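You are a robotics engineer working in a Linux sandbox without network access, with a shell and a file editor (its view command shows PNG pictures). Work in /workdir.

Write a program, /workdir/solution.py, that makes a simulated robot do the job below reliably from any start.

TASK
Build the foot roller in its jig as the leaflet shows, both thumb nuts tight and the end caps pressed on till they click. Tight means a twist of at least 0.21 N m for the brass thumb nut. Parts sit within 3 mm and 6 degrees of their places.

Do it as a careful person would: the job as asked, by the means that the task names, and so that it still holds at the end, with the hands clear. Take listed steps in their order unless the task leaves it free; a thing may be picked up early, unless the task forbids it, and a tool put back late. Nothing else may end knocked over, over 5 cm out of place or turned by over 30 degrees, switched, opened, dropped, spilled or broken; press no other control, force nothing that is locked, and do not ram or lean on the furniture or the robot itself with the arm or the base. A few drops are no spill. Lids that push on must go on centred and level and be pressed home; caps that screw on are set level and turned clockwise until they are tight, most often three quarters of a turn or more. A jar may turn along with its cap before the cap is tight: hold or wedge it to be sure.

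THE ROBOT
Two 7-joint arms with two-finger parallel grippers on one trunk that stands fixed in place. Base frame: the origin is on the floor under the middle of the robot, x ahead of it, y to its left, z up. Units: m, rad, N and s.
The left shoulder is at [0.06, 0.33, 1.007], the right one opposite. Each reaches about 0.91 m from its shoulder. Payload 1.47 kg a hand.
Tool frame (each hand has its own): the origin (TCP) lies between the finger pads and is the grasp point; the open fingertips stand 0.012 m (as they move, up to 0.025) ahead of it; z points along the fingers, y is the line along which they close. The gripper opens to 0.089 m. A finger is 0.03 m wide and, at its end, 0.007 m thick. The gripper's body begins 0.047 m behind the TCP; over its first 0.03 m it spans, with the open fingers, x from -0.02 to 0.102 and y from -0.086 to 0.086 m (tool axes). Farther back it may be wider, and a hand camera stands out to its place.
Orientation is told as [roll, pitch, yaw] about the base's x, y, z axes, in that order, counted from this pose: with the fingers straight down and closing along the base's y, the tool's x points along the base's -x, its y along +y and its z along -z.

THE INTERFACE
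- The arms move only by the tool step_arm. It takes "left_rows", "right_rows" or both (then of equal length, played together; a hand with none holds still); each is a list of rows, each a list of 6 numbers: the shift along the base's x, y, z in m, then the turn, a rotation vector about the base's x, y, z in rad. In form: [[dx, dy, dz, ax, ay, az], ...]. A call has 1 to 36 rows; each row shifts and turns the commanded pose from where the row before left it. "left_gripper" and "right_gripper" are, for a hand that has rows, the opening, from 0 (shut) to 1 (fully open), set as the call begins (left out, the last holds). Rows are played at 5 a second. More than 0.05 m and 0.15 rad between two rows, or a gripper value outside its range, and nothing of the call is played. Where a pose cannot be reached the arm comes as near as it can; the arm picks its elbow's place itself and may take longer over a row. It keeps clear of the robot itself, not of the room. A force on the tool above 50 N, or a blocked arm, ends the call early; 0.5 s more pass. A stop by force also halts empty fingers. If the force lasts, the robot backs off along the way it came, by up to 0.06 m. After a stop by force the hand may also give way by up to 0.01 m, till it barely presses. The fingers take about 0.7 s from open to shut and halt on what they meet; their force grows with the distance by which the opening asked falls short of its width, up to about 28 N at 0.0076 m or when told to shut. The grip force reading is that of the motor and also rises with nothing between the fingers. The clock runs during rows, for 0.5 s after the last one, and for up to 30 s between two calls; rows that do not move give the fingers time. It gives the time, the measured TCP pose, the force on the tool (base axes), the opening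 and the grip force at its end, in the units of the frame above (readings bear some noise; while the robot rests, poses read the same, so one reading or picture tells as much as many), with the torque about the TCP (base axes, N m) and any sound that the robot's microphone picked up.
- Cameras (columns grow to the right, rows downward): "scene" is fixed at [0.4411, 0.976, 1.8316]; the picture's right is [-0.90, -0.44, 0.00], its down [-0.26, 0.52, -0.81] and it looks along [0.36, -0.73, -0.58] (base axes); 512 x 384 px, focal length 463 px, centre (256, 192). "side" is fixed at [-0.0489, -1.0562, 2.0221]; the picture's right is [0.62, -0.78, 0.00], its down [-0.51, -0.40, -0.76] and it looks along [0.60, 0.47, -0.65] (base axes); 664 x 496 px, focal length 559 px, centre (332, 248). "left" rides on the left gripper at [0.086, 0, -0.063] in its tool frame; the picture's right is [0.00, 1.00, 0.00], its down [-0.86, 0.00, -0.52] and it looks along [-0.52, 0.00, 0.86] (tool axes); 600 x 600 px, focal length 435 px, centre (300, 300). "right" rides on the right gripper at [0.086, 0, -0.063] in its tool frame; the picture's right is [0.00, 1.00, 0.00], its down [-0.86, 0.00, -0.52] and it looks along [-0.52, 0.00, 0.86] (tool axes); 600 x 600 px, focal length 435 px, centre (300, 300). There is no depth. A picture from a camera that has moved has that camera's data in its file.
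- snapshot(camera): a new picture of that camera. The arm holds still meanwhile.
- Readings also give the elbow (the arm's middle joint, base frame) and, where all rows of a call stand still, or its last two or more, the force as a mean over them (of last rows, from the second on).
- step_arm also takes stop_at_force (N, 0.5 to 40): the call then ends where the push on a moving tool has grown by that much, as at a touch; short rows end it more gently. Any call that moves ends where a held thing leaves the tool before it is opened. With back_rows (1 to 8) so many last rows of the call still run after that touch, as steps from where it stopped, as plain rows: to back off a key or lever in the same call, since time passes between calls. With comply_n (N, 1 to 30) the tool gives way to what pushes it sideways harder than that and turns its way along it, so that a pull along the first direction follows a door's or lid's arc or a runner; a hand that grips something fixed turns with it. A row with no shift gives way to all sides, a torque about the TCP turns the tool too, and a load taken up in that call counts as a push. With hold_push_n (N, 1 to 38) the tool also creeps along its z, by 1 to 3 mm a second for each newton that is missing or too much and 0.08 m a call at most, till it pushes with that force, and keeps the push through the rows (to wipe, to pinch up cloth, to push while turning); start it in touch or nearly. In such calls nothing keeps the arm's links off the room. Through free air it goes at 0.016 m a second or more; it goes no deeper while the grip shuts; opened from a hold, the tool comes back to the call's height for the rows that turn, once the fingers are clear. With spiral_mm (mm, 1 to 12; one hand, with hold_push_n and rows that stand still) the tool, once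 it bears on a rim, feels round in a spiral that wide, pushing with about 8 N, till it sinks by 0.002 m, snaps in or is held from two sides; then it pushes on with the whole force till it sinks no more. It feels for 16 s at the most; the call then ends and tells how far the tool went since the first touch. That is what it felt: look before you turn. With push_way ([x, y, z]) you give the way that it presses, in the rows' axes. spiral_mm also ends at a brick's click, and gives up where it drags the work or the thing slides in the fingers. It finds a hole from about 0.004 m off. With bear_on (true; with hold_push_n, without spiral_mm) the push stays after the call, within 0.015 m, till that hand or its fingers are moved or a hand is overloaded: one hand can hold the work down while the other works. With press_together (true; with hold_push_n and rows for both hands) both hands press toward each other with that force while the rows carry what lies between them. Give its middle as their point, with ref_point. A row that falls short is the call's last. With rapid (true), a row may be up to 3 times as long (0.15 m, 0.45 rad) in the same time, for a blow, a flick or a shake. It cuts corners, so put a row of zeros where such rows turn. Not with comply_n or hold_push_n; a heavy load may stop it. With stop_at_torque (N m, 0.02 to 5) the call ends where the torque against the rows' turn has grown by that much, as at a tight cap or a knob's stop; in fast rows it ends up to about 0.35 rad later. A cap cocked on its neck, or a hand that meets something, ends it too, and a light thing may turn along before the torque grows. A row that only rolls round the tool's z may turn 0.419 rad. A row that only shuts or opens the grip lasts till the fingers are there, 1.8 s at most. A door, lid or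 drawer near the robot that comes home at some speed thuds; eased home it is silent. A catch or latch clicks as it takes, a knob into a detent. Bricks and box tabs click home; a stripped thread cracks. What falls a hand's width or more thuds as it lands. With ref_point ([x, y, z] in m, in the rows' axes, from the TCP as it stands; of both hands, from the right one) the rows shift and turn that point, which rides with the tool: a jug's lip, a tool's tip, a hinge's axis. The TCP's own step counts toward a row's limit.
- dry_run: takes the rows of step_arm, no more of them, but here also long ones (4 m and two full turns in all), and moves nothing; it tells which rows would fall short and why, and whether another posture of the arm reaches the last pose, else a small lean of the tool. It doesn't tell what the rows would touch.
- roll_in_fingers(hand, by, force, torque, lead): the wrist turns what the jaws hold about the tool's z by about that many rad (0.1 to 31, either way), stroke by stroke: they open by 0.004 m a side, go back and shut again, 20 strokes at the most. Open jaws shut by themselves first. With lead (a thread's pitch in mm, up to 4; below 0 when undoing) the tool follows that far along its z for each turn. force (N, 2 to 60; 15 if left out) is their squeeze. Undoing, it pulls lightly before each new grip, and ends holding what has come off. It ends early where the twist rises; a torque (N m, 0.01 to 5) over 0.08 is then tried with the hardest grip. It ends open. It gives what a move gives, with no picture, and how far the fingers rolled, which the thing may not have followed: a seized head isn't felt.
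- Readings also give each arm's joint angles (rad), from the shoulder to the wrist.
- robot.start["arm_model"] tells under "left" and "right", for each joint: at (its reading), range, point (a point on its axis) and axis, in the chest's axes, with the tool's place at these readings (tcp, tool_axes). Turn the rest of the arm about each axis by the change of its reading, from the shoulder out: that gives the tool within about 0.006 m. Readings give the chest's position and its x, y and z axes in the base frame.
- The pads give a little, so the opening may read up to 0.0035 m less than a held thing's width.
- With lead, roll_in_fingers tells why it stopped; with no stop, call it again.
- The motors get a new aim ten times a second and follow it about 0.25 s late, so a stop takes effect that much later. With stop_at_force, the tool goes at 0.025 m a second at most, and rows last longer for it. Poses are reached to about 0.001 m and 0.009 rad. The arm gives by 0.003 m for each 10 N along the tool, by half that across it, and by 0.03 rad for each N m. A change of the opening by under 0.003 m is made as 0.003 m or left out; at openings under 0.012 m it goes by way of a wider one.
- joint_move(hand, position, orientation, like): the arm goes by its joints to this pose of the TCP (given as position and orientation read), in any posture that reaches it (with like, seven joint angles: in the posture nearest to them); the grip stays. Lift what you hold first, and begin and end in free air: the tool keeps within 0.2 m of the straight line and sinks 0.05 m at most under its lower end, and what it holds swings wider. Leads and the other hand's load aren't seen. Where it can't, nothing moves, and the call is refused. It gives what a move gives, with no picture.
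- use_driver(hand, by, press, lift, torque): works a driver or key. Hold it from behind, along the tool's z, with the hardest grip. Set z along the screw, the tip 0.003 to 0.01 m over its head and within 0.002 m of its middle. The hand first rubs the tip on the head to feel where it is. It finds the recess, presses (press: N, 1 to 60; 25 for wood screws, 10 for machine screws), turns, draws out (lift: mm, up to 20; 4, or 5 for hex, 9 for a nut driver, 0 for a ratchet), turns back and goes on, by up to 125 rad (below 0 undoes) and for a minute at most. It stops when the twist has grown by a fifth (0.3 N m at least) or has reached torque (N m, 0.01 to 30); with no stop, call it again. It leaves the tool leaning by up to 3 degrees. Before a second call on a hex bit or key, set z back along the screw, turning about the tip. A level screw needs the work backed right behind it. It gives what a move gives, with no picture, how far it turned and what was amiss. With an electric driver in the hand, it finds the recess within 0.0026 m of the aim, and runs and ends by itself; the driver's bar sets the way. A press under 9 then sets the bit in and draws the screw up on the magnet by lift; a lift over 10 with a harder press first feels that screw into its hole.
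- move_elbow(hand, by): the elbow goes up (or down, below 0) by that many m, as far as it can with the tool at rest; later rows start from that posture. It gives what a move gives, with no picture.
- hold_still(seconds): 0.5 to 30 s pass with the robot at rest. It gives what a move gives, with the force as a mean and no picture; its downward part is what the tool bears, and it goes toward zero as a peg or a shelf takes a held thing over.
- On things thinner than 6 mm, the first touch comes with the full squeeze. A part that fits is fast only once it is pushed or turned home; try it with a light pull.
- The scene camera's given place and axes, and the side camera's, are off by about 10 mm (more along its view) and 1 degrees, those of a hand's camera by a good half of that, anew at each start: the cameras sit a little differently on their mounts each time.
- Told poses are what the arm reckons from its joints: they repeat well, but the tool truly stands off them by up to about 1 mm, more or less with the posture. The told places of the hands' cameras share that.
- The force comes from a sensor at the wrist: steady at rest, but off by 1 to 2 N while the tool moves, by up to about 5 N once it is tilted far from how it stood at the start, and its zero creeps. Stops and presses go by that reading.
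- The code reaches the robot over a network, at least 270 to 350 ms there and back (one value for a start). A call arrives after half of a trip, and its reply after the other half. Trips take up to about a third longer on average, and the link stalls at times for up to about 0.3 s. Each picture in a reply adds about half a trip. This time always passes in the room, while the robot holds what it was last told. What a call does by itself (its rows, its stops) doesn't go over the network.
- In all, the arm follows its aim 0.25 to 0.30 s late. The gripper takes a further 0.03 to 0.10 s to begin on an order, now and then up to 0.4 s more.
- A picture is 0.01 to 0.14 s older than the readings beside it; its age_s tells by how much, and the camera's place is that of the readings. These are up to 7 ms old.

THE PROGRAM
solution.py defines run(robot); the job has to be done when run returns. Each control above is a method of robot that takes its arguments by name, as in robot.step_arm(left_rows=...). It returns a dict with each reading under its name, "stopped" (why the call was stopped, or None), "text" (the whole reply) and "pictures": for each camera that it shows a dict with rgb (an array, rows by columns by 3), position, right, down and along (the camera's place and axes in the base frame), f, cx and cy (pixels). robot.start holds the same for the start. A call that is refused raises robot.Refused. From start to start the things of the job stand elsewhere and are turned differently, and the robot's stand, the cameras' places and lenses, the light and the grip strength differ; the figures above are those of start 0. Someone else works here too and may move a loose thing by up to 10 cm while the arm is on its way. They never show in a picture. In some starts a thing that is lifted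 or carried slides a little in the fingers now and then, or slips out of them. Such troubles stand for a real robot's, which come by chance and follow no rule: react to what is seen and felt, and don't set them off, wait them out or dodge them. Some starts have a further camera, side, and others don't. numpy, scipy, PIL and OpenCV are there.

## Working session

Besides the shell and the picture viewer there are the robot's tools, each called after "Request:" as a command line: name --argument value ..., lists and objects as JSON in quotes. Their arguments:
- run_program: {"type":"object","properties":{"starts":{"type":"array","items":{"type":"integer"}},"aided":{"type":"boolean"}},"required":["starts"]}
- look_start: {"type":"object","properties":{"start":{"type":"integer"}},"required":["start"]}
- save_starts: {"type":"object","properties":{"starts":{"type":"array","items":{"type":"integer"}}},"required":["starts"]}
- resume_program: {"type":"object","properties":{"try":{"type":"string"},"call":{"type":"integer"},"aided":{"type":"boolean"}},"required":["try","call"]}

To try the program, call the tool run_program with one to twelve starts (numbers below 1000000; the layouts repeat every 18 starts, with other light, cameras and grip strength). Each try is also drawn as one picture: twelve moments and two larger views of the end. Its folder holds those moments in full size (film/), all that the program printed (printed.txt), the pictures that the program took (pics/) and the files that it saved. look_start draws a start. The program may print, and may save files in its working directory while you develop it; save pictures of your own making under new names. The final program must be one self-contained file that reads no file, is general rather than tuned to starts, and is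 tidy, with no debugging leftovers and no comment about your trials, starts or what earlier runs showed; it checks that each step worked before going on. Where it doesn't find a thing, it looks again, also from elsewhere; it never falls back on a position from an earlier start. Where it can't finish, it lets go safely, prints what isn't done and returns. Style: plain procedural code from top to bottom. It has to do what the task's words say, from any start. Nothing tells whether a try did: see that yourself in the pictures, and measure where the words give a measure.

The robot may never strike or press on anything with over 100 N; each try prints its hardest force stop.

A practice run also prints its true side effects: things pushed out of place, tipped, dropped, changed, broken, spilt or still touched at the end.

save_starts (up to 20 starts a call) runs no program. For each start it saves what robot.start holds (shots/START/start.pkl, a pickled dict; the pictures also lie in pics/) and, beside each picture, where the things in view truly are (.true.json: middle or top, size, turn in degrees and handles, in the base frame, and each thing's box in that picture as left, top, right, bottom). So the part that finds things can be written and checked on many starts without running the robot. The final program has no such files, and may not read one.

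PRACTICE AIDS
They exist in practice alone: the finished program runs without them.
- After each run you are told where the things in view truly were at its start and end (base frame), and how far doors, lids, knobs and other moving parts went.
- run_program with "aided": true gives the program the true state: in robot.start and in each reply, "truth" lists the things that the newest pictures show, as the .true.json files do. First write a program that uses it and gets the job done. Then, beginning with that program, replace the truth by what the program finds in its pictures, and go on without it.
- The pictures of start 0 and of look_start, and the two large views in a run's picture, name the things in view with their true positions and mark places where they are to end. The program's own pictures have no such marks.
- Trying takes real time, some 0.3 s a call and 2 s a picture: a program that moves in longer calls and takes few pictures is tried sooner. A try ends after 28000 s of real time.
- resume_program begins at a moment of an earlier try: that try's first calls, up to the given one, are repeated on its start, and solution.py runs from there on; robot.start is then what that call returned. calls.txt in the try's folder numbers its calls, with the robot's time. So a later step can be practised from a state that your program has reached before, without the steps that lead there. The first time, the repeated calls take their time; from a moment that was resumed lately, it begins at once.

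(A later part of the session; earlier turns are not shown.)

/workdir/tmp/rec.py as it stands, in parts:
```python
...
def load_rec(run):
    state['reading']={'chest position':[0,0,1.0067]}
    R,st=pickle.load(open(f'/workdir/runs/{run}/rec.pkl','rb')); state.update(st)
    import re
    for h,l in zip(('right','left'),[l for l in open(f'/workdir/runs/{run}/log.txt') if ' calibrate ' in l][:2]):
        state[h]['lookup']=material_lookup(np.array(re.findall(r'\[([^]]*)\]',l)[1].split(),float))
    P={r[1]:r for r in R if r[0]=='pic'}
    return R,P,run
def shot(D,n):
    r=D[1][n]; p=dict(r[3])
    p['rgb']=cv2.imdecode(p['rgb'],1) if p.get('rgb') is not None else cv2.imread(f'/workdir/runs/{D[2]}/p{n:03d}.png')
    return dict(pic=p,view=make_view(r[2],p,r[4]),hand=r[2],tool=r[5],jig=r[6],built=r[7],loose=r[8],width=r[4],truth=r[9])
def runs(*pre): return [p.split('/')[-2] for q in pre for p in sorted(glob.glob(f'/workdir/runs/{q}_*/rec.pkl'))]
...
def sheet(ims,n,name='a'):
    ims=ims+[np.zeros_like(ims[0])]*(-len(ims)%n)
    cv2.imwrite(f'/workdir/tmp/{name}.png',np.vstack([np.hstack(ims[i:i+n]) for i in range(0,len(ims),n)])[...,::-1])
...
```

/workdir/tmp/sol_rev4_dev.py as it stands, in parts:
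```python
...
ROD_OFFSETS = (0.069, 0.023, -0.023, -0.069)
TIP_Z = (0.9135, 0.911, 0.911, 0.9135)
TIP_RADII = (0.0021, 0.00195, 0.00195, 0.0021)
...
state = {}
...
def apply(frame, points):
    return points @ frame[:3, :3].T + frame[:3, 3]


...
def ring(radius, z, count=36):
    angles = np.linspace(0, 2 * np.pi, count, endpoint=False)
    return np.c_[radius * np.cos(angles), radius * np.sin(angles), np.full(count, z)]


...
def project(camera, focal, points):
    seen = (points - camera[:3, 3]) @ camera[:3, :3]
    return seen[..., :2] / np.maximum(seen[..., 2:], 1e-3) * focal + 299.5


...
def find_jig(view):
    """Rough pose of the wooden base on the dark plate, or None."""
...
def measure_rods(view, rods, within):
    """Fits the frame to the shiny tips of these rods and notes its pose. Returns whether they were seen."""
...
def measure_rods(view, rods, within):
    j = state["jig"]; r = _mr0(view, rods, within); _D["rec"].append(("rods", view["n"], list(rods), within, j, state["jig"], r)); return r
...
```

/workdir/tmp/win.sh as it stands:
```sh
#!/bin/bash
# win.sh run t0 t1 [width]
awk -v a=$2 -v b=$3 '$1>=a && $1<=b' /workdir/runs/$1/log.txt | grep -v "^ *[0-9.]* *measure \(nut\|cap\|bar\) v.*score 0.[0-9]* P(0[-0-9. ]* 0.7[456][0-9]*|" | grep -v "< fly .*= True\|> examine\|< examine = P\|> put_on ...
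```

```bash
cd /workdir && ALL=1 tmp/win.sh 019_start72 933 1030 150 | cut -c1-135 | sed 's/step_ //; s/e([-0-9. ]*) //' | head -64
```

```text
 933.5 . #457 r 11 0.7299 -0.1302 0.9326 F [-1.8, -0.2, 1.3] Tz 0.08 w 0.0361 0.2 
 936.6 . #458 r 11 0.7301 -0.1311 0.9335 F [2.1, 0.6, -1.0] Tz 0.14 w 0.0361 0.0 
 938.0 . #459 r 1 g0.0000 0.7307 -0.1312 0.9327 F [3.3, 0.3, -1.1] Tz 0.11 w 0.0276 28.3 
 941.5 . #460 r 11 0.7304 -0.1308 0.9326 F [0.1, -0.2, 2.1] Tz 0.07 w 0.0276 28.2 STOP: the torque grew by the am
 942.8 . #461 r 1 g0.0360 0.7304 -0.1308 0.9325 F [-1.4, -0.4, 1.5] Tz 0.07 w 0.0357 0.1 
 946.0 . #462 r 11 0.7295 -0.1313 0.9328 F [1.5, 0.6, -1.4] Tz 0.09 w 0.0357 0.1 
 946.0 > final_twist right [ 0.7303 -0.1306 0.9033]
 947.1 . #463 r 1 0.7298 -0.1314 0.9320 F [1.7, 0.6, -1.5] Tz 0.09 w 0.0357 0.0 
 948.3 . #464 r 1 0.7298 -0.1314 0.9320 F [1.7, 0.5, -1.4] Tz 0.1 w 0.0357 0.1 
 949.4 . #465 r 1 0.7298 -0.1314 0.9320 F [1.6, 0.7, -1.5] Tz 0.09 w 0.0357 0.0 
 950.5 . #466 r 1 0.7298 -0.1314 0.9320 F [1.6, 0.5, -1.4] Tz 0.1 w 0.0357 0.1 
 951.6 . #467 r 1 0.7298 -0.1314 0.9320 F [1.6, 0.7, -1.5] Tz 0.08 w 0.0357 0.0 
 952.8 . #468 r 1 0.7298 -0.1315 0.9320 F [1.7, 0.7, -1.4] Tz 0.1 w 0.0357 0.1 
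 954.5 . #469 r 1 g0.0000 0.7301 -0.1316 0.9321 F [2.6, 0.4, -1.4] Tz 0.1 w 0.0271 28.0 
 955.6 . #470 r 1 0.7301 -0.1316 0.9321 F [2.7, 0.0, -1.2] Tz 0.11 w 0.0271 28.1 
 956.8 . #471 r 1 0.7301 -0.1316 0.9321 F [2.9, 0.5, -1.2] Tz 0.12 w 0.0271 27.9 
 957.9 . #472 r 1 0.7301 -0.1316 0.9321 F [2.0, 0.7, -1.1] Tz 0.13 w 0.0271 27.9 
 959.0 . #473 r 1 0.7301 -0.1316 0.9321 F [2.1, 0.4, -1.3] Tz 0.1 w 0.0271 27.7 
 960.1 . #474 r 1 0.7300 -0.1316 0.9321 F [2.2, 0.2, -1.5] Tz 0.1 w 0.0271 28.1 
 961.2 . #475 r 1 0.7300 -0.1316 0.9321 F [2.2, 0.4, -1.2] Tz 0.1 w 0.0271 28.3 
 962.4 . #476 r 1 0.7300 -0.1316 0.9321 F [2.2, 0.4, -1.3] Tz 0.1 w 0.0271 27.9 
 963.5 . #477 r 1 0.7300 -0.1315 0.9321 F [1.9, 0.3, -1.3] Tz 0.08 w 0.0271 28.1 
 964.6 . #478 r 1 0.7300 -0.1315 0.9321 F [2.2, 0.3, -1.2] Tz 0.07 w 0.0271 27.9 
 965.7 . #479 r 1 0.7300 -0.1315 0.9321 F [2.1, 0.5, -1.0] Tz 0.09 w 0.0271 27.7 
 966.8 . #480 r 1 0.7300 -0.1315 0.9321 F [1.6, 0.3, -1.1] Tz 0.07 w 0.0271 27.4 
 968.0 . #481 r 1 0.7300 -0.1315 0.9321 F [1.9, 0.0, -1.1] Tz 0.06 w 0.0271 28.2 
 969.1 . #482 r 1 0.7299 -0.1315 0.9321 F [1.8, 0.6, -0.9] Tz 0.07 w 0.0271 28.3 
 970.2 . #483 r 1 0.7299 -0.1314 0.9321 F [2.0, 0.0, -0.9] Tz 0.08 w 0.0271 27.8 
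 971.3 . #484 r 1 0.7299 -0.1314 0.9321 F [1.4, 0.3, -0.9] Tz 0.06 w 0.0271 28.1 
 972.4 . #485 r 1 0.7299 -0.1314 0.9321 F [1.7, -0.2, -1.0] Tz 0.05 w 0.0271 27.9 
 973.5 . #486 r 1 0.7299 -0.1314 0.9321 F [1.6, 0.4, -0.8] Tz 0.05 w 0.0271 27.9 
 974.7 . #487 r 1 0.7299 -0.1314 0.9321 F [1.7, -0.3, -1.0] Tz 0.07 w 0.0271 27.5 
 975.8 . #488 r 1 0.7299 -0.1314 0.9320 F [1.5, 0.2, -0.9] Tz 0.06 w 0.0271 28.0 
 976.9 . #489 r 1 0.7299 -0.1313 0.9320 F [1.4, 0.1, -0.6] Tz 0.04 w 0.0271 27.9 
 978.0 . #490 r 1 0.7298 -0.1313 0.9320 F [1.3, 0.2, -0.5] Tz 0.04 w 0.0271 27.7 
 979.2 . #491 r 1 0.7298 -0.1313 0.9320 F [1.4, 0.3, -0.7] Tz 0.03 w 0.0271 27.4 
 980.3 . #492 r 1 0.7298 -0.1313 0.9320 F [1.4, -0.2, -0.4] Tz 0.03 w 0.0271 27.9 
 981.4 . #493 r 1 0.7298 -0.1312 0.9320 F [1.6, -0.2, -0.3] Tz 0.05 w 0.0271 27.4 
 982.5 . #494 r 1 0.7298 -0.1312 0.9320 F [1.0, 0.0, -0.4] Tz 0.05 w 0.0271 28.0 
 983.6 . #495 r 1 0.7298 -0.1312 0.9320 F [1.2, -0.3, -0.5] Tz 0.02 w 0.0271 27.9 
 984.8 . #496 r 1 0.7298 -0.1312 0.9320 F [1.2, 0.0, -0.5] Tz 0.01 w 0.0271 28.2 
 985.9 . #497 r 1 0.7298 -0.1312 0.9320 F [1.1, 0.2, -0.6] Tz 0.02 w 0.0271 27.7 
 987.0 . #498 r 1 0.7298 -0.1311 0.9320 F [0.8, -0.1, -0.4] Tz 0.03 w 0.0271 28.0 
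 988.1 . #499 r 1 0.7298 -0.1311 0.9320 F [0.7, -0.2, -0.1] Tz 0.01 w 0.0271 27.9 
 989.2 . #500 r 1 0.7298 -0.1311 0.9320 F [0.7, -0.1, -0.3] Tz 0.01 w 0.0271 27.8 
 990.4 . #501 r 1 0.7298 -0.1311 0.9320 F [0.6, -0.1, -0.1] Tz 0.02 w 0.0271 27.8 
 991.5 . #502 r 1 0.7298 -0.1311 0.9320 F [0.5, -0.3, 0.0] Tz 0.02 w 0.0271 27.9 
 992.6 . #503 r 1 0.7298 -0.1310 0.9320 F [0.4, -0.2, -0.2] Tz 0.01 w 0.0271 27.5 
 993.8 . #504 r 1 0.7298 -0.1310 0.9320 F [0.5, -0.2, 0.1] Tz 0.01 w 0.0271 27.4 
 994.9 . #505 r 1 0.7298 -0.1310 0.9320 F [0.4, -0.2, 0.2] Tz 0.03 w 0.0271 27.7 
 996.1 . #506 r 1 0.7298 -0.1310 0.9320 F [0.2, -0.3, 0.2] Tz 0.0 w 0.0271 27.9 
 997.2 . #507 r 1 0.7298 -0.1309 0.9320 F [0.1, -0.3, 0.2] Tz 0.02 w 0.0271 27.8 
 998.4 . #508 r 1 0.7298 -0.1309 0.9320 F [0.0, -0.2, 0.2] Tz 0.02 w 0.0271 27.5 
 999.5 . #509 r 1 0.7297 -0.1309 0.9320 F [0.1, -0.3, 0.5] Tz 0.03 w 0.0271 28.5 
1000.6 . #510 r 1 0.7298 -0.1309 0.9320 F [-0.2, -0.3, 0.3] Tz 0.02 w 0.0271 28.1 
1001.8 . #511 r 1 0.7296 -0.1309 0.9320 F [1.3, 0.8, 0.5] Tz 0.03 w 0.0271 27.8 
1003.1 . #512 r 1 g0.0360 0.7295 -0.1310 0.9320 F [0.0, -0.1, 0.5] Tz 0.01 w 0.0361 0.0 
1004.2 . #513 r 1 0.7296 -0.1309 0.9320 F [-0.1, 0.0, 0.4] Tz 0.0 w 0.0361 0.1 
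1005.3 . #514 r 1 0.7296 -0.1309 0.9320 F [-0.2, -0.1, 0.4] Tz 0.01 w 0.0361 0.0 
1006.5 . #515 r 1 0.7296 -0.1309 0.9320 F [-0.2, 0.0, 0.3] Tz 0.0 w 0.0361 0.0 
1007.6 . #516 r 1 0.7296 -0.1309 0.9320 F [-0.2, 0.0, 0.5] Tz 0.0 w 0.0361 0.1 
1008.7 . #517 r 1 0.7296 -0.1309 0.9320 F [-0.2, 0.0, 0.6] Tz -0.01 w 0.0361 0.1 
1009.8 . #518 r 1 0.7296 -0.1309 0.9320 F [-0.2, 0.0, 0.5] Tz 0.0 w 0.0361 0.2 
1009.8 < final_twist = 0.03658
```

```bash
cd /workdir && ALL=1 tmp/win.sh 019_start72 1009 1500 250 | grep -v "step_ 1 0\.7\|final_twist right" | sed 's/step_ //; s/e([-0-9. ]*) //; s/0\.7[23].. -0\.13.. //' | cut -c1-150 | head -40; grep -c "STOP: the torque" runs/019_start*/log.txt; grep -c "> final_twist" runs/019_start*/log.txt
```

```text
1009.8 < final_twist = 0.03658
1012.5 . #519 r 8 0.9322 F [1.8, 0.3, -2.0] Tz 0.11 w 0.0361 0.0 
1013.8 . #520 r 1 g0.0000 0.9325 F [2.0, 0.3, -1.7] Tz 0.11 w 0.0276 28.0 
1017.3 . #521 r 11 0.9323 F [-2.2, 0.9, 1.6] Tz 0.06 w 0.0276 28.1 STOP: the torque grew by the amount asked
1018.6 . #522 r 1 g0.0360 0.9324 F [-1.5, -0.3, 1.5] Tz 0.09 w 0.0357 0.1 
1021.7 . #523 r 11 0.9330 F [1.7, 0.5, -1.6] Tz 0.1 w 0.0357 0.0 
1029.8 . #530 r 1 g0.0000 0.9328 F [2.8, 0.4, -1.3] Tz 0.1 w 0.0265 28.0 
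1078.4 . #573 r 1 g0.0360 0.9327 F [-0.2, 0.3, 0.3] Tz -0.01 w 0.0357 0.1 
1085.1 < final_twist = 0.03654
1087.7 . #580 r 8 0.9329 F [1.7, 0.9, -1.4] Tz 0.09 w 0.0357 0.0 
1089.0 . #581 r 1 g0.0000 0.9327 F [1.0, 0.7, -1.6] Tz 0.11 w 0.0276 27.7 
1092.5 . #582 r 11 0.9324 F [-2.3, 0.7, 1.4] Tz 0.11 w 0.0276 28.7 STOP: the torque grew by the amount asked
1093.8 . #583 r 1 g0.0360 0.9325 F [-1.8, -0.3, 1.1] Tz 0.1 w 0.0357 0.0 
1096.9 . #584 r 11 0.9324 F [2.0, 0.5, -1.1] Tz 0.12 w 0.0357 0.1 
1105.1 . #591 r 1 g0.0000 0.9321 F [2.6, 0.5, -1.5] Tz 0.05 w 0.0271 27.7 
1153.5 . #634 r 1 g0.0360 0.9319 F [-0.3, 0.3, 0.4] Tz -0.03 w 0.0357 0.0 
1160.2 < final_twist = 0.04189
1162.7 . #641 r 8 0.9325 F [1.9, 0.6, -1.7] Tz 0.11 w 0.0357 0.1 
1164.0 . #642 r 1 g0.0000 0.9326 F [1.9, 0.5, -1.7] Tz 0.12 w 0.0276 27.0 
1167.5 . #643 r 11 0.9326 F [-2.0, 0.5, 1.3] Tz 0.09 w 0.0276 27.7 STOP: the torque grew by the amount asked
1168.8 . #644 r 1 g0.0360 0.9327 F [-1.4, -0.4, 1.3] Tz 0.09 w 0.0363 0.1 
1172.1 . #645 r 11 0.9319 F [1.6, 0.5, -1.9] Tz 0.1 w 0.0363 0.0 
1180.2 . #652 r 1 g0.0000 0.9323 F [1.2, 0.4, -1.5] Tz 0.13 w 0.0271 28.0 
1228.6 . #695 r 1 g0.0360 0.9320 F [0.1, 0.0, 0.2] Tz -0.01 w 0.0357 0.1 
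1235.3 < final_twist = 0.02801
1237.8 . #702 r 8 0.9328 F [1.6, 1.0, -1.5] Tz 0.09 w 0.0357 0.1 
1239.1 . #703 r 1 g0.0000 0.9323 F [0.4, 0.7, -1.4] Tz 0.13 w 0.0276 27.5 
1242.6 . #704 r 11 0.9321 F [-2.0, 1.2, 1.0] Tz 0.06 w 0.0276 28.2 STOP: the torque grew by the amount asked
1243.9 . #705 r 1 g0.0360 0.9321 F [-1.4, -0.3, 1.2] Tz 0.07 w 0.0363 0.0 
1247.0 . #706 r 11 0.9328 F [1.7, 1.0, -1.5] Tz 0.08 w 0.0363 0.1 
1255.1 . #713 r 1 g0.0000 0.9325 F [3.4, 0.4, -1.6] Tz 0.11 w 0.0271 27.7 
1303.6 . #756 r 1 g0.0360 0.9321 F [0.0, -0.1, 0.5] Tz 0.01 w 0.0357 0.1 
1310.3 < final_twist = 0.03285
1312.8 . #763 r 8 0.9324 F [1.9, 0.6, -1.6] Tz 0.11 w 0.0357 0.1 
1314.2 . #764 r 1 g0.0000 0.9325 F [1.4, 0.5, -1.4] Tz 0.14 w 0.0276 28.0 
1317.6 . #765 r 11 0.9321 F [-2.0, 1.2, 1.4] Tz 0.08 w 0.0276 27.2 STOP: the torque grew by the amount asked
1319.0 . #766 r 1 g0.0360 0.9321 F [-1.5, -0.4, 1.2] Tz 0.08 w 0.0363 0.1 
1322.1 . #767 r 11 0.9321 F [2.0, 0.7, -1.7] Tz 0.11 w 0.0363 0.1 
1330.1 . #774 r 1 g0.0000 0.9323 F [2.4, 0.5, -1.6] Tz 0.14 w 0.0271 28.1 
1378.7 . #817 r 1 g0.0360 0.9322 F [0.1, -0.1, 0.4] Tz 0.01 w 0.0361 0.1 
runs/019_start72/log.txt:0
runs/019_start73/log.txt:0
runs/019_start74/log.txt:0
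runs/019_start75/log.txt:0
runs/019_start76/log.txt:0
runs/019_start77/log.txt:0
runs/019_start80/log.txt:0
runs/019_start82/log.txt:0
runs/019_start83/log.txt:0
runs/019_start86/log.txt:0
runs/019_start87/log.txt:0
runs/019_start88/log.txt:0
runs/019_start72/log.txt:31
runs/019_start73/log.txt:2
runs/019_start74/log.txt:2
runs/019_start75/log.txt:2
runs/019_start76/log.txt:2
runs/019_start77/log.txt:2
runs/019_start80/log.txt:2
runs/019_start82/log.txt:2
runs/019_start83/log.txt:2
runs/019_start86/log.txt:0
runs/019_start87/log.txt:0
runs/019_start88/log.txt:2
```

```bash
cd /workdir && sed -n '460,461p' runs/019_start72/calls.txt | cut -c1-600; grep -n "STOP: the torque" runs/019_start72/log.txt | head -2 | cut -c1-400
```

```text
460 941.5 s step_arm
461 942.8 s step_arm
```

```bash
cd /workdir && tmp/win.sh 019_start86 574 680 170 | grep -v "STOP: force" | head -40; echo ------; tmp/win.sh 019_start88 37 200 220 | grep -v "STOP: force" | head -40
```

```text
 574.5 < is_in_place = True
 574.5 > build_in studded 2 0.863
 574.5 < plan_move studded P(0.5132 -0.5843 0.7680|z 0.00 0.00 1.00) = (right,P(-0.0083 0.0000 0.0175|z 0.52 -0.00 -0.85),None) 
 585.5 < fit_loose_part studded P(0.5125 -0.5845 0.7680|z 0.00 0.00 1.00) = (P(0.5154 -0.5835 0.7600|z -0.13 0.99 0.00),0.7558) 
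 585.5 < plan_move studded P(0.5154 -0.5835 0.7600|z -0.13 0.99 0.00) = (right,P(-0.0077 0.0000 0.0188|z 0.81 -0.00 -0.58),None) 
 593.9 measure studded v69 d [-0.29 -0.44 -0. ] rot [ 0. -0. -0.014] score 0.83 P(0.5151 -0.5839 0.7600|z -0.12 0.99 0.00)
 601.2 TRUE studded roller [0.515, -0.584, 0.759] tilt 90 in tool [-0.0069 0.0003 0.019 ]
 601.2 measure studded v70 d [ 1.89 3.46 -0.01] rot [ 0. 0. -0.336] score 0.40 P(0.5171 -0.5801 0.7600|z -0.21 -0.98 0.00)
 601.2 < pick_up = True
 611.4 TRUE studded roller [0.559, -0.199, 0.962] tilt 19 in tool [-0.0083 -0. 0.0183]
 611.4 < measure_rods {v71} (0,1,2,3) = True P(0.5803 -0.0991 0.0005|z 0.00 0.00 1.00) 1.5759 
 611.4 measure studded v71 d [-0. 0. -0.] rot [0. 0. 0.] score 0.44 P(0.5580 -0.1983 0.9585|z 0.00 0.00 1.00)
 611.4 measure studded v71 d [ 0.48 0.01 -0.1 ] rot [ 0. -0.058 0. ] score 0.45 P(0.5579 -0.1981 0.9589|z 0.02 0.06 1.00)
 611.4 > feel_down right studded P(0.5733 -0.1310 0.9155|z 0.40 0.74 -0.55)
 637.2 < feel_down = False
 641.4 TRUE studded roller [0.561, -0.2, 0.96] tilt 19 in tool [-0.0083 -0.0001 0.0189]
 641.4 < measure_rods {v72} (0,1,2,3) = True P(0.5802 -0.0992 0.0003|z 0.00 0.00 1.00) 1.5767 
 641.4 measure studded v72 d [-0. 0. -0.] rot [0. 0. 0.] score 0.45 P(0.5598 -0.1998 0.9568|z -0.00 -0.00 1.00)
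 641.4 measure studded v72 d [ 0.3 0.01 -0.04] rot [ 0. -0.056 0. ] score 0.46 P(0.5598 -0.1996 0.9571|z 0.01 0.05 1.00)
 641.4 > feel_down right studded P(0.5733 -0.1311 0.9153|z 0.40 0.74 -0.55)
------
 37.1 < measure_rods {v6} range(0, 4) = True P(0.6260 -0.1524 -0.0009|z 0.00 0.00 1.00) 1.5482 
 37.1 < first_survey = None
 37.1 > build_in ribbed 0 0.787
 37.1 < plan_move ribbed P(0.6259 0.0486 0.7680|z 0.00 0.00 1.00) = (left,P(-0.0083 0.0000 0.0175|z 0.52 -0.00 -0.85),None) 
 50.1 < fit_loose_part ribbed P(0.6260 0.0485 0.7680|z 0.00 0.00 1.00) = (P(0.6258 0.0487 0.7680|z 0.00 0.00 1.00),0.9494) 
 50.1 < plan_move ribbed P(0.6258 0.0487 0.7680|z 0.00 0.00 1.00) = (left,P(-0.0083 0.0000 0.0175|z 0.52 -0.00 -0.85),None) 
 58.0 measure ribbed v9 d [0.5 0.33 0. ] rot [-0. -0. 0.] score 0.99 P(0.6263 0.0490 0.7680|z 0.00 0.00 1.00)
 65.2 TRUE ribbed roller [0.628, 0.048, 0.768] tilt 0 in tool [-0.0073 -0.0008 0.0186]
 65.2 measure ribbed v10 d [-0.24 0.24 -0.01] rot [-0. -0. -0.] score 0.95 P(0.6262 0.0485 0.7680|z -0.00 -0.00 1.00)
 65.2 < pick_up = True
 69.6 TRUE ribbed roller [0.589, -0.015, 0.952] tilt 0 in tool [-0.0074 -0.0005 0.0188]
 69.6 < measure_rods {v11} (0,1,2,3) = False P(0.6260 -0.1524 -0.0009|z 0.00 0.00 1.00) 1.5482 
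 69.6 measure ribbed v11 d [-0. -0. 0.] rot [-0. 0. -0.] score 0.98 P(0.5877 -0.0137 0.9522|z 0.00 0.00 1.00)
 69.6 measure ribbed v11 d [-0.54 -0.01 0.47] rot [-0. 0.007 -0. ] score 0.97 P(0.5876 -0.0135 0.9515|z -0.00 0.01 1.00)
 69.6 > feel_down left ribbed P(0.6267 -0.0819 0.9138|z 0.26 -0.45 -0.85)
 97.9 < feel_down = False
 100.6 TRUE ribbed roller [0.589, -0.015, 0.953] tilt 0 in tool [-0.0076 -0.0011 0.0179]
 100.6 < measure_rods {v12} (0,1,2,3) = True P(0.6279 -0.1489 -0.0013|z 0.00 0.00 1.00) 1.5706 
 100.6 measure ribbed v12 d [ 0. -0. 0.] rot [-0. -0. -0.] score 0.99 P(0.5875 -0.0145 0.9525|z 0.00 0.00 1.00)
 100.6 measure ribbed v12 d [-0.66 -0.01 0.54] rot [-0. -0. -0.] score 0.97 P(0.5874 -0.0143 0.9517|z 0.00 0.00 1.00)
 100.6 > feel_down left ribbed P(0.6270 -0.0784 0.9134|z 0.26 -0.45 -0.85)
 109.3 < feel_down = True
 114.5 > is_in_place left ribbed 0 0.787
 120.5 < is_in_place = True
 120.5 > build_in studded 1 0.787
 120.5 < plan_move studded P(0.5785 -0.3465 0.7680|z 0.00 0.00 1.00) = (right,P(-0.0083 0.0000 0.0175|z 0.52 -0.00 -0.85),None) 
 134.1 < fit_loose_part studded P(0.5786 -0.3473 0.7680|z 0.00 0.00 1.00) = (P(0.5782 -0.3477 0.7680|z -0.00 -0.00 1.00),0.8928) 
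 134.1 < plan_move studded P(0.5782 -0.3477 0.7680|z -0.00 -0.00 1.00) = (right,P(-0.0083 0.0000 0.0175|z 0.52 -0.00 -0.85),None) 
 141.1 measure studded v16 d [-0.07 -0.97 -0. ] rot [-0. -0. 0.] score 0.85 P(0.5781 -0.3487 0.7680|z -0.00 -0.00 1.00)
 148.1 TRUE studded roller [0.578, -0.348, 0.768] tilt 0 in tool [-0.008 -0.0003 0.0175]
 148.1 measure studded v17 d [ 0.02 -0.16 0. ] rot [ 0. -0. -0.] score 0.86 P(0.5780 -0.3486 0.7680|z 0.00 -0.00 1.00)
 148.1 < pick_up = True
 153.0 TRUE studded roller [0.587, -0.194, 0.952] tilt 0 in tool [-0.0079 -0.0008 0.0176]
 153.0 < measure_rods {v18} (0,1,2,3) = True P(0.6299 -0.1500 0.0009|z 0.00 0.00 1.00) 1.5774 
 153.0 measure studded v18 d [ 0. -0. 0.] rot [-0. 0. -0.] score 0.77 P(0.5876 -0.1948 0.9520|z -0.00 -0.00 1.00)
 153.0 measure studded v18 d [ 1.8 -0. -1.39] rot [-0. -0.069 -0. ] score 0.78 P(0.5880 -0.1941 0.9541|z 0.03 0.06 1.00)
 153.0 > feel_down right studded P(0.6286 -0.1287 0.9150|z 0.26 0.45 -0.85)
 174.5 < feel_down = True
 178.0 > is_in_place right studded 1 0.787
 184.1 < is_in_place = True
```

```bash
cd /workdir && grep "calibrate" runs/019_start88/log.txt | cut -c1-150; grep "measure_rods" runs/019_start88/log.txt | sed 's/|z.*) / /; s/cpu.*//; s/  */ /g' | cut -c1-120; echo; tmp/win.sh 019_start88 655 900 260 | grep -v "STOP: force" | head -40
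```

```text
  14.2   calibrate [4.4699 2.4453 0.8113] [127. 148. 123.] 0.712594696969697
  28.0   calibrate [-2.3579 -5.8558  3.2314] [144. 167. 138.] 0.7732040686586141
 37.1 < measure_rods {v6} range(0, 4) = True P(0.6260 -0.1524 -0.0009 1.5482 
 69.6 < measure_rods {v11} (0,1,2,3) = False P(0.6260 -0.1524 -0.0009 1.5482 
 100.6 < measure_rods {v12} (0,1,2,3) = True P(0.6279 -0.1489 -0.0013 1.5706 
 153.0 < measure_rods {v18} (0,1,2,3) = True P(0.6299 -0.1500 0.0009 1.5774 
 209.6 < measure_rods {v24} (0,1,2,3) = True P(0.6299 -0.1496 0.0002 1.5797 
 260.7 < measure_rods {v30} (0,1,2,3) = True P(0.6280 -0.1492 -0.0012 1.5800 
 310.8 < measure_rods {v36} (0,1,2,3) = True P(0.6302 -0.1497 0.0009 1.5761 
 370.1 < measure_rods {v42} (0,1,2,3) = True P(0.6282 -0.1485 -0.0008 1.5750 
 417.6 < measure_rods {v48} (0,1,2,3) = True P(0.6282 -0.1485 -0.0013 1.5762 
 474.7 < measure_rods {v54} (0,1,2,3) = True P(0.6300 -0.1495 0.0003 1.5795 
 535.5 < measure_rods {v60} (0,1,2,3) = True P(0.6280 -0.1488 -0.0011 1.5770 
 583.3 < measure_rods {v66} (0,1,2,3) = False P(0.6280 -0.1488 -0.0011 1.5770 
 633.3 < measure_rods {v72} (0,1,2,3) = True P(0.6299 -0.1498 0.0011 1.5793 
 695.0 < measure_rods {v78} (0,1,2,3) = True P(0.6281 -0.1491 -0.0013 1.5792 
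 703.1 < measure_rods {v79} (0,1,2,3) = True P(0.6280 -0.1489 -0.0015 1.5795 
 753.7 < measure_rods {v84} (0,1,2,3) = True P(0.6298 -0.1495 0.0005 1.5810 
 798.6 < measure_rods {v90} (0,1,2,3) = True P(0.6299 -0.1493 0.0004 1.5778 
 851.5 < measure_rods {v96} (0,1,2,3) = True P(0.6300 -0.1498 0.0007 1.5756 
1172.8 < measure_rods {v101} (1,2,3) = True P(0.6299 -0.1498 0.0004 1.5747 
1467.4 < measure_rods {v106} (1,2) = True P(0.6295 -0.1502 -0.0000 1.5713 
1542.6 < measure_rods {v111} (2) = True P(0.6301 -0.1503 0.0000 1.5713 

 659.7 < is_in_place = True
 659.7 > build_in ribbed 3 0.863
 659.7 < plan_move ribbed P(0.5495 0.2610 0.7680|z 0.00 0.00 1.00) = (left,P(-0.0092 0.0000 0.0171|z 0.64 -0.00 -0.76),None) 
 671.3 < fit_loose_part ribbed P(0.5494 0.2623 0.7680|z 0.00 0.00 1.00) = (P(0.5498 0.2609 0.7680|z 0.00 0.00 1.00),0.8974) 
 671.3 < plan_move ribbed P(0.5498 0.2609 0.7680|z 0.00 0.00 1.00) = (left,P(-0.0092 0.0000 0.0171|z 0.64 -0.00 -0.76),None) 
 680.0 measure ribbed v76 d [0.74 0.08 0. ] rot [ 0. -0. -0.] score 0.99 P(0.5506 0.2610 0.7680|z -0.00 0.00 1.00)
 687.0 TRUE ribbed roller [0.552, 0.261, 0.768] tilt 0 in tool [-0.0075 -0.0001 0.0176]
 687.0 measure ribbed v77 d [ 0.13 0.25 -0. ] rot [-0. -0. -0.] score 0.97 P(0.5505 0.2616 0.7680|z -0.00 -0.00 1.00)
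 687.0 < pick_up = True
 695.0 TRUE ribbed roller [0.575, -0.163, 0.953] tilt 0 in tool [-0.0081 -0.0006 0.0171]
 695.0 < measure_rods {v78} (0,1,2,3) = True P(0.6281 -0.1491 -0.0013|z 0.00 0.00 1.00) 1.5792 
 695.0 measure ribbed v78 d [0. 0. 0.] rot [ 0. -0. 0.] score 0.85 P(0.5742 -0.1627 0.9531|z -0.00 0.00 1.00)
 695.0 measure ribbed v78 d [-0.09 0.03 0.16] rot [0. 0.001 0. ] score 0.83 P(0.5743 -0.1627 0.9529|z -0.00 0.00 1.00)
 695.0 > feel_down left ribbed P(0.6256 -0.2155 0.9119|z 0.46 -0.46 -0.76)
 696.6 . #341 l step_ 6 0.5784 -0.1673 0.9716 e(-47.2 48.2 12.2) F [0.8, 0.0, -0.6] Tz -0.05 w 0.0387 27.5 || left hand out of reach, approached as far as the arm can: row 1 (row 1: the arm is stretched; short by 0.009 m and 0.0 rad)
 697.6 . #342 l step_ 2 0.5780 -0.1672 0.9754 e(-0.4 0.1 -17.6) F [0.4, 0.1, -0.9] Tz -0.04 w 0.0387 27.3 || left hand out of reach, approached as far as the arm can: row 1 (row 1: the arm is stretched; short by 0.017 m and 0.0 rad)
 697.6 !! REFUSED joint_move it found no way there; nothing moved
 697.6 !! dry_run left hand would fall short: row 1 (row 1: the arm is stretched; short by 0.07 m and 0.0 rad; another posture of the arm reaches the last pose)
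 697.6 !! REFUSED joint_move it found no way there; nothing moved
 697.6 < fly left P(0.6256 -0.2155 0.9594|z 0.46 -0.46 -0.76) = False 
 697.6 < feel_down = False
 697.6 !! dry_run left hand would fall short: row 4, 5 (row 4: the arm is stretched; short by 0.068 m and 0.0 rad; another posture of the arm reaches the last pose)
 699.9 . #345 l step_ 2 0.5774 -0.1659 0.9793 e(-0.6 1.3 -13.7) F [0.6, -0.3, -1.0] Tz -0.03 w 0.0387 27.7 || left hand out of reach, approached as far as the arm can: row 1 (row 1: the arm is stretched; short by 0.014 m and 0.0 rad)
 699.9 !! REFUSED joint_move it found no way there; nothing moved
 703.1 TRUE ribbed roller [0.573, -0.163, 0.953] tilt 0 in tool [-0.0077 -0.0002 0.0172]
 703.1 < measure_rods {v79} (0,1,2,3) = True P(0.6280 -0.1489 -0.0015|z 0.00 0.00 1.00) 1.5795 
 703.1 measure ribbed v79 d [0. 0. 0.] rot [ 0. -0. 0.] score 0.85 P(0.5722 -0.1621 0.9528|z -0.00 -0.00 1.00)
 703.1 measure ribbed v79 d [-0.14 0.03 0.15] rot [0. 0.002 0. ] score 0.84 P(0.5722 -0.1621 0.9526|z -0.00 0.00 1.00)
 703.1 > feel_down left ribbed P(0.6273 -0.2141 0.9118|z 0.17 -0.62 -0.76)
 704.9 . #350 l step_ 7 0.5769 -0.1672 0.9710 e(-50.4 46.9 11.8) F [0.1, -0.2, -0.6] Tz 0.0 w 0.0387 27.8 || left hand out of reach, approached as far as the arm can: row 1 (row 1: the arm is stretched; short by 0.005 m and 0.035 rad)
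 706.5 . #351 l step_ 2 0.5761 -0.1655 0.9826 e(-0.8 1.7 -10.4) F [0.5, 0.1, -0.8] Tz -0.05 w 0.0387 28.1 || left hand out of reach, approached as far as the arm can: row 1 (row 1: the arm is stretched; short by 0.011 m and 0.0 rad)
 706.5 !! REFUSED joint_move it found no way there; nothing moved
 706.5 !! dry_run left hand would fall short: row 1 (row 1: the arm is stretched; short by 0.071 m and 0.436 rad; another posture of the arm reaches the last pose)
 706.5 !! REFUSED joint_move it found no way there; nothing moved
 706.5 < fly left P(0.6273 -0.2141 0.9593|z 0.17 -0.62 -0.76) = False 
 706.5 < feel_down = False
 706.5 > lay_down left ribbed P(0.5498 0.2609 0.7680|z 0.00 0.00 1.00)
 719.0 < lay_down = None
 719.0 < plan_move ribbed P(0.5496 0.2605 0.7680|z -0.00 0.00 1.00) = (right,P(-0.0083 0.0000 0.0175|z 0.52 -0.00 -0.85),None) 
 731.8 < fit_loose_part ribbed P(0.5496 0.2613 0.7680|z 0.00 0.00 1.00) = (P(0.5503 0.2609 0.7680|z 0.00 0.00 1.00),0.9316) 
```

```bash
cd /workdir && cat tmp/rec.py | head -70; cat tmp/t10.py | head -50
```

```text
from dev import *
import glob
def load_rec(run):
    state['reading']={'chest position':[0,0,1.0067]}
    R,st=pickle.load(open(f'/workdir/runs/{run}/rec.pkl','rb')); state.update(st)
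    import re
    for h,l in zip(('right','left'),[l for l in open(f'/workdir/runs/{run}/log.txt') if ' calibrate ' in l][:2]):
        state[h]['lookup']=material_lookup(np.array(re.findall(r'\[([^]]*)\]',l)[1].split(),float))
    P={r[1]:r for r in R if r[0]=='pic'}
    return R,P,run
def shot(D,n):
    r=D[1][n]; p=dict(r[3])
    p['rgb']=cv2.imdecode(p['rgb'],1) if p.get('rgb') is not None else cv2.imread(f'/workdir/runs/{D[2]}/p{n:03d}.png')
    return dict(pic=p,view=make_view(r[2],p,r[4]),hand=r[2],tool=r[5],jig=r[6],built=r[7],loose=r[8],width=r[4],truth=r[9])
def runs(*pre): return [p.split('/')[-2] for q in pre for p in sorted(glob.glob(f'/workdir/runs/{q}_*/rec.pkl'))]
COL=np.array([(0,160,0),(255,255,255),(0,0,0),(255,200,120),(120,60,0),(0,255,200),(255,255,0),(90,90,255)],np.uint8)
def crop(s,kind,frames,size=160,mat=True,half=None):
    v=s['view']; c=project(v['camera'],v['focal'],frames[0][:3,3]); h=half or int(2.2*max(SIZE[kind][0],.11 if kind=='bar' else 0)*435/np.linalg.norm(v['camera'][:3,3]-frames[0][:3,3]))//(2 if kind=='bar' else 1)
    k=size/(2*h); M=np.array([[k,0,-k*(c[0]-h)],[0,k,-k*(c[1]-h)]]); out=[]
    for im in [s['pic']['rgb']]+([COL[v['material']]] if mat else []):
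        o=cv2.warpAffine(im,M,(size,size))
        for F,col in zip(frames,[(255,0,0),(0,0,255),(255,0,255)]):
            px=project(v['camera'],v['focal'],apply(F,outer_points(kind)))@M[:,:2].T+M[:,2]
            if im is not s['pic']['rgb'] or not mat: cv2.polylines(o,[(cv2.convexHull(px.astype(np.float32))*16).astype(np.int32)],True,col,1,cv2.LINE_AA,4)
        out.append(o)
    return np.vstack(out)
def sheet(ims,n,name='a'):
    ims=ims+[np.zeros_like(ims[0])]*(-len(ims)%n)
    cv2.imwrite(f'/workdir/tmp/{name}.png',np.vstack([np.hstack(ims[i:i+n]) for i in range(0,len(ims),n)])[...,::-1])
def true_near(s,kind,p):
    T=[t for t in s['truth'] or [] if {'nut':'nut','cap':'cap','bar':'bar'}.get(kind,kind) in t['name']]
    t=min(T,key=lambda t:np.linalg.norm(t['centre']-p),default=None)
    return t if t is not None and np.linalg.norm(t['centre']-p)<.03 else None
# detection on every recorded picture against truth
from rec import *
from multiprocessing import Pool
cv2.setNumThreads(1)
def one(run):
    D=load_rec(run); out=[]; n_ok=0
    for n,r in D[1].items():
        if r[6] is None or r[9] is None or not (r[5][2,3]>.84 and abs(r[5][2,2]+np.cos(CAMERA_PITCH))<.01 and (r[5][2,3]>.99 or len(sys.argv)>2)) : continue
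        s=shot(D,n); state['jig']=s['jig']; state['built']=s['built']
        if abs(s['width']-.04)<.001: continue
        for k,F in find_parts(s['view']):
            t=true_near(s,k,F[:3,3])
            if t is None and k!='cap' or k=='cap' and t is None and all(kk!='cap' or np.linalg.norm(F[:2,3]-G[:2,3])>.01 for kk,G in s['loose']): out.append('%d %s %s'%(n,k,F[:2,3].round(3)))
            else: n_ok+=1
    return '%s ok %d false: %s'%(run,n_ok,'; '.join(out)[:400])
for o in Pool(2).map(one,runs(sys.argv[1])): print(o)
```

```bash
cd /workdir/tmp && cat > t20.py <<'EOF'
# rods fits: first fit of each run against the later ones
from rec import *
for run in runs(*sys.argv[1:]):
    R,P,_=D=load_rec(run)
    rods=[r for r in R if r[0]=='rods']
    good=[r for r in rods if r[6]]
    mid=np.median([r[5][:3,3] for r in good],0); yaw=np.median([np.arctan2(r[5][1,0],r[5][0,0]) for r in good])
    f=rods[0]
    print(run,'rough',((f[4][:3,3]-mid)*1000).round(1),'%.3f'%(np.arctan2(f[4][1,0],f[4][0,0])-yaw),'first',((f[5][:3,3]-mid)*1000).round(1),'%.3f'%(np.arctan2(f[5][1,0],f[5][0,0])-yaw),'fails',sum(not r[6] for r in rods),'/',len(rods),'maxdev',np.abs([(r[5][:2,3]-mid[:2])*1000 for r in good[1:]]).max().round(1))
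EOF
python t20.py 019 018 017 2>&1 | tail -40
cat > t21.py <<'EOF'
from rec import *
run=sys.argv[1]; D=load_rec(run); ims=[]
for n in map(int,sys.argv[2:]):
    r=[r for r in D[0] if r[0]=='rods' and r[1]==n][0]; s=shot(D,n); v=s['view']
    tips=np.array([[ROD_OFFSETS[k],0,TIP_Z[k]] for k in range(4)])
    for k in range(4):
        c=project(v['camera'],v['focal'],apply(r[5],tips[k])); h=40; z=3
        M=np.array([[z,0,-z*(c[0]-h)],[0,z,-z*(c[1]-h)]]); o=cv2.warpAffine(s['pic']['rgb'],M,(240,240))
        for F,col in ((r[4],(0,0,255)),(r[5],(255,0,0))):
            px=project(v['camera'],v['focal'],apply(F,tips[k]+ring(TIP_RADII[k],0)))@M[:,:2].T+M[:,2]
            cv2.polylines(o,[(px*16).astype(np.int32)],True,col,1,cv2.LINE_AA,4)
        ims.append(o)
sheet(ims,4)
EOF
python t21.py 019_start88 6 11 66
```

```text
numpy/_core/fromnumeric.py:3860: RuntimeWarning: Mean of empty slice.
  return _methods._mean(a, axis=axis, dtype=dtype,
numpy/_core/_methods.py:144: RuntimeWarning: invalid value encountered in scalar divide
  ret = ret.dtype.type(ret / rcount)
019_start72 rough [ -3.2 -13.   -0.7] 0.001 first [ 0.2 -0.4  0.5] 0.001 fails 0 / 18 maxdev 1.7
019_start73 rough [ 4.7 -0.2 -1.2] 0.001 first [-0.1 -0.1  0.4] -0.001 fails 0 / 20 maxdev 2.3
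019_start74 rough [-2.1 -3.8 -0.1] 0.001 first [ 0.3 -0.2  1.3] -0.002 fails 0 / 18 maxdev 1.8
019_start75 rough [  0.1 -10.6   0.1] 0.001 first [-0.1 -0.2  0.7] -0.000 fails 0 / 18 maxdev 1.5
019_start76 rough [ 0.1  2.9 -0. ] -0.003 first [ 0.3 -0.1  1. ] -0.000 fails 0 / 18 maxdev 1.9
019_start77 rough [ 6.3 -0.6  0.6] -0.003 first [0.2 0.  1.3] 0.001 fails 0 / 19 maxdev 1.5
019_start80 rough [ 6.7  1.8 -0.5] -0.031 first [ 0.4 -0.1  0.9] -0.000 fails 3 / 30 maxdev 1.5
019_start82 rough [-1.5 -2.2  0.5] -0.003 first [ 0.8 -1.4  1. ] -0.005 fails 0 / 22 maxdev 1.7
019_start83 rough [-1.1  4.4 -0.4] 0.001 first [-0.2 -0.   0.1] -0.000 fails 0 / 17 maxdev 2.6
019_start86 rough [ 0.7 -5.3 -0.5] -0.003 first [-0.2  0.1  1.1] -0.000 fails 1 / 17 maxdev 1.2
019_start87 rough [ 9.8 11.3 -0.6] -0.017 first [ 0.4 -1.6  1. ] -0.002 fails 2 / 15 maxdev 1.8
019_start88 rough [ -0.8 -17.5  -0. ] -0.006 first [-3.8 -2.8 -0.9] -0.029 fails 2 / 21 maxdev 2.0
018_start0 rough [0.4 3.1 0.2] 0.012 first [1.9 0.3 0.5] 0.001 fails 0 / 4 maxdev 2.0
018_start1 rough [-1.2  1.9 -1.5] -0.008 first [1.  0.  0.5] 0.000 fails 1 / 4 maxdev 0.3
018_start10 rough [ 0.5 -0.9 -0.3] -0.006 first [1.1 0.  0.4] 0.000 fails 0 / 3 maxdev 0.4
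018_start13 rough [-2.  -0.7  0.2] 0.006 first [1.4 0.1 0.7] 0.003 fails 2 / 4 maxdev 1.4
018_start2 rough [-0.6 -3.  -0.2] 0.001 first [0.9 0.  0.7] 0.000 fails 0 / 3 maxdev 0.6
018_start4 rough [-0.2 10.4 -0.6] 0.016 first [ 1.9  0.  -0.1] 0.011 fails 0 / 2 maxdev 1.9
Traceback (most recent call last):
  File "/workdir/tmp/t20.py", line 8, in <module>
    f=rods[0]
      ~~~~^^^
IndexError: list index out of range
```

View /workdir/tmp/a.png

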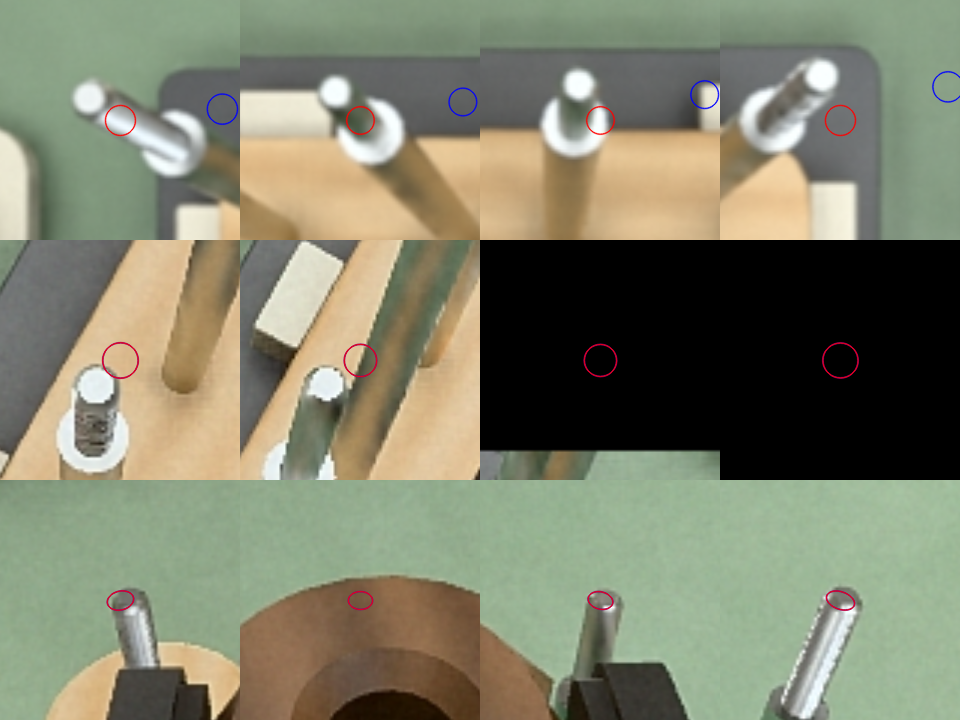

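```bash
cd /workdir/tmp && cat > t22.py <<'EOF'
from rec import *
import time
for run in runs('019','016'):
    R,P,_=D=load_rec(run)
    rods=[r for r in R if r[0]=='rods']; good=[r for r in rods if r[6]]
    mid=np.median([r[5][:3,3] for r in good],0)
    f=rods[0]; s=shot(D,f[1]); J=find_jig(s['view'])
    state['jig']=f[4]; t=time.time(); ok=measure_rods(s['view'],range(4),0.022)
    print(run,'rough',((f[4][:2,3]-mid[:2])*1000).round(1),'close',None if J is None else ((J[:2,3]-mid[:2])*1000).round(1),ok,((state['jig'][:3,3]-mid)*1000).round(1),'%.1fs'%(time.time()-t))
EOF
python t22.py 2>&1 | tail -26
```

```text
019_start72 rough [ -3.2 -13. ] close [0.8 0.5] True [ 0.2 -0.4  0.5] 0.8s
019_start73 rough [ 4.7 -0.2] close [0.2 0.3] True [-0.1 -0.1  0.4] 0.8s
019_start74 rough [-2.1 -3.8] close [1.9 0.2] True [ 0.3 -0.2  1.3] 0.8s
019_start75 rough [  0.1 -10.6] close [-0.9  0.4] True [-0.1 -0.2  0.7] 0.8s
019_start76 rough [0.1 2.9] close [0.2 0.4] True [ 0.3 -0.1  1. ] 0.8s
019_start77 rough [ 6.3 -0.6] close [-0.2 -0.1] True [0.2 0.  1.3] 0.8s
019_start80 rough [6.7 1.8] close [ 0.1 -0. ] True [ 0.4 -0.1  0.9] 0.8s
019_start82 rough [-1.5 -2.2] close [ 0.5 -1.2] True [ 0.8 -1.4  1. ] 0.8s
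019_start83 rough [-1.1  4.4] close [-0.1 -0.1] True [-0.2 -0.   0.1] 0.8s
019_start86 rough [ 0.7 -5.3] close [-0.3  0.2] True [-0.2  0.1  1.1] 0.8s
019_start87 rough [ 9.8 11.3] close [ 0.8 -1.9] True [ 0.4 -1.6  1. ] 0.8s
019_start88 rough [ -0.8 -17.5] close [-0.8  3.1] True [0.3 0.3 1.2] 0.8s
016_start55 rough [-0.6  5.4] close [ 0.1 -0. ] True [ 0.  -0.3  0.4] 0.8s
016_start57 rough [-0.2 -2.6] close [ 2.4 -0.1] True [ 0.4 -0.5  1.1] 0.8s
016_start58 rough [-0.8  2.1] close [1.7 1.1] True [ 1.4 -0.1  1.1] 0.8s
016_start59 rough [-0.7 -1.3] close [-0.2 -0.8] True [ 0.1 -0.5  0.9] 0.8s
016_start60 rough [ 0.6 -1.8] close [1.1 0.7] True [1.4 0.4 1. ] 0.8s
016_start62 rough [ 0.  -0.4] close [ 1.2 -0.5] True [ 0.5 -1.   0.6] 0.8s
016_start64 rough [ 0.6 -1.3] close [0.7 0.7] True [1.5 0.5 0.9] 0.8s
016_start65 rough [-0.9 -0.7] close [1.1 0.8] True [ 0.3 -0.7  1.1] 0.8s
016_start68 rough [-0.3 -0.5] close [ 0.7 -1. ] True [ 0.6 -0.6  0.1] 0.8s
016_start69 rough [-2.1 12.7] close [ 2.5 -6.4] True [ 0.7 -1.4  1. ] 0.8s
016_start70 rough [-1.2  0.7] close [-0.2  1.2] True [-0.1 -0.2  1.4] 0.8s
016_start71 rough [-0.3 -0.5] close [ 0.7 -1. ] True [ 0.1 -0.9  0.5] 0.8s
```

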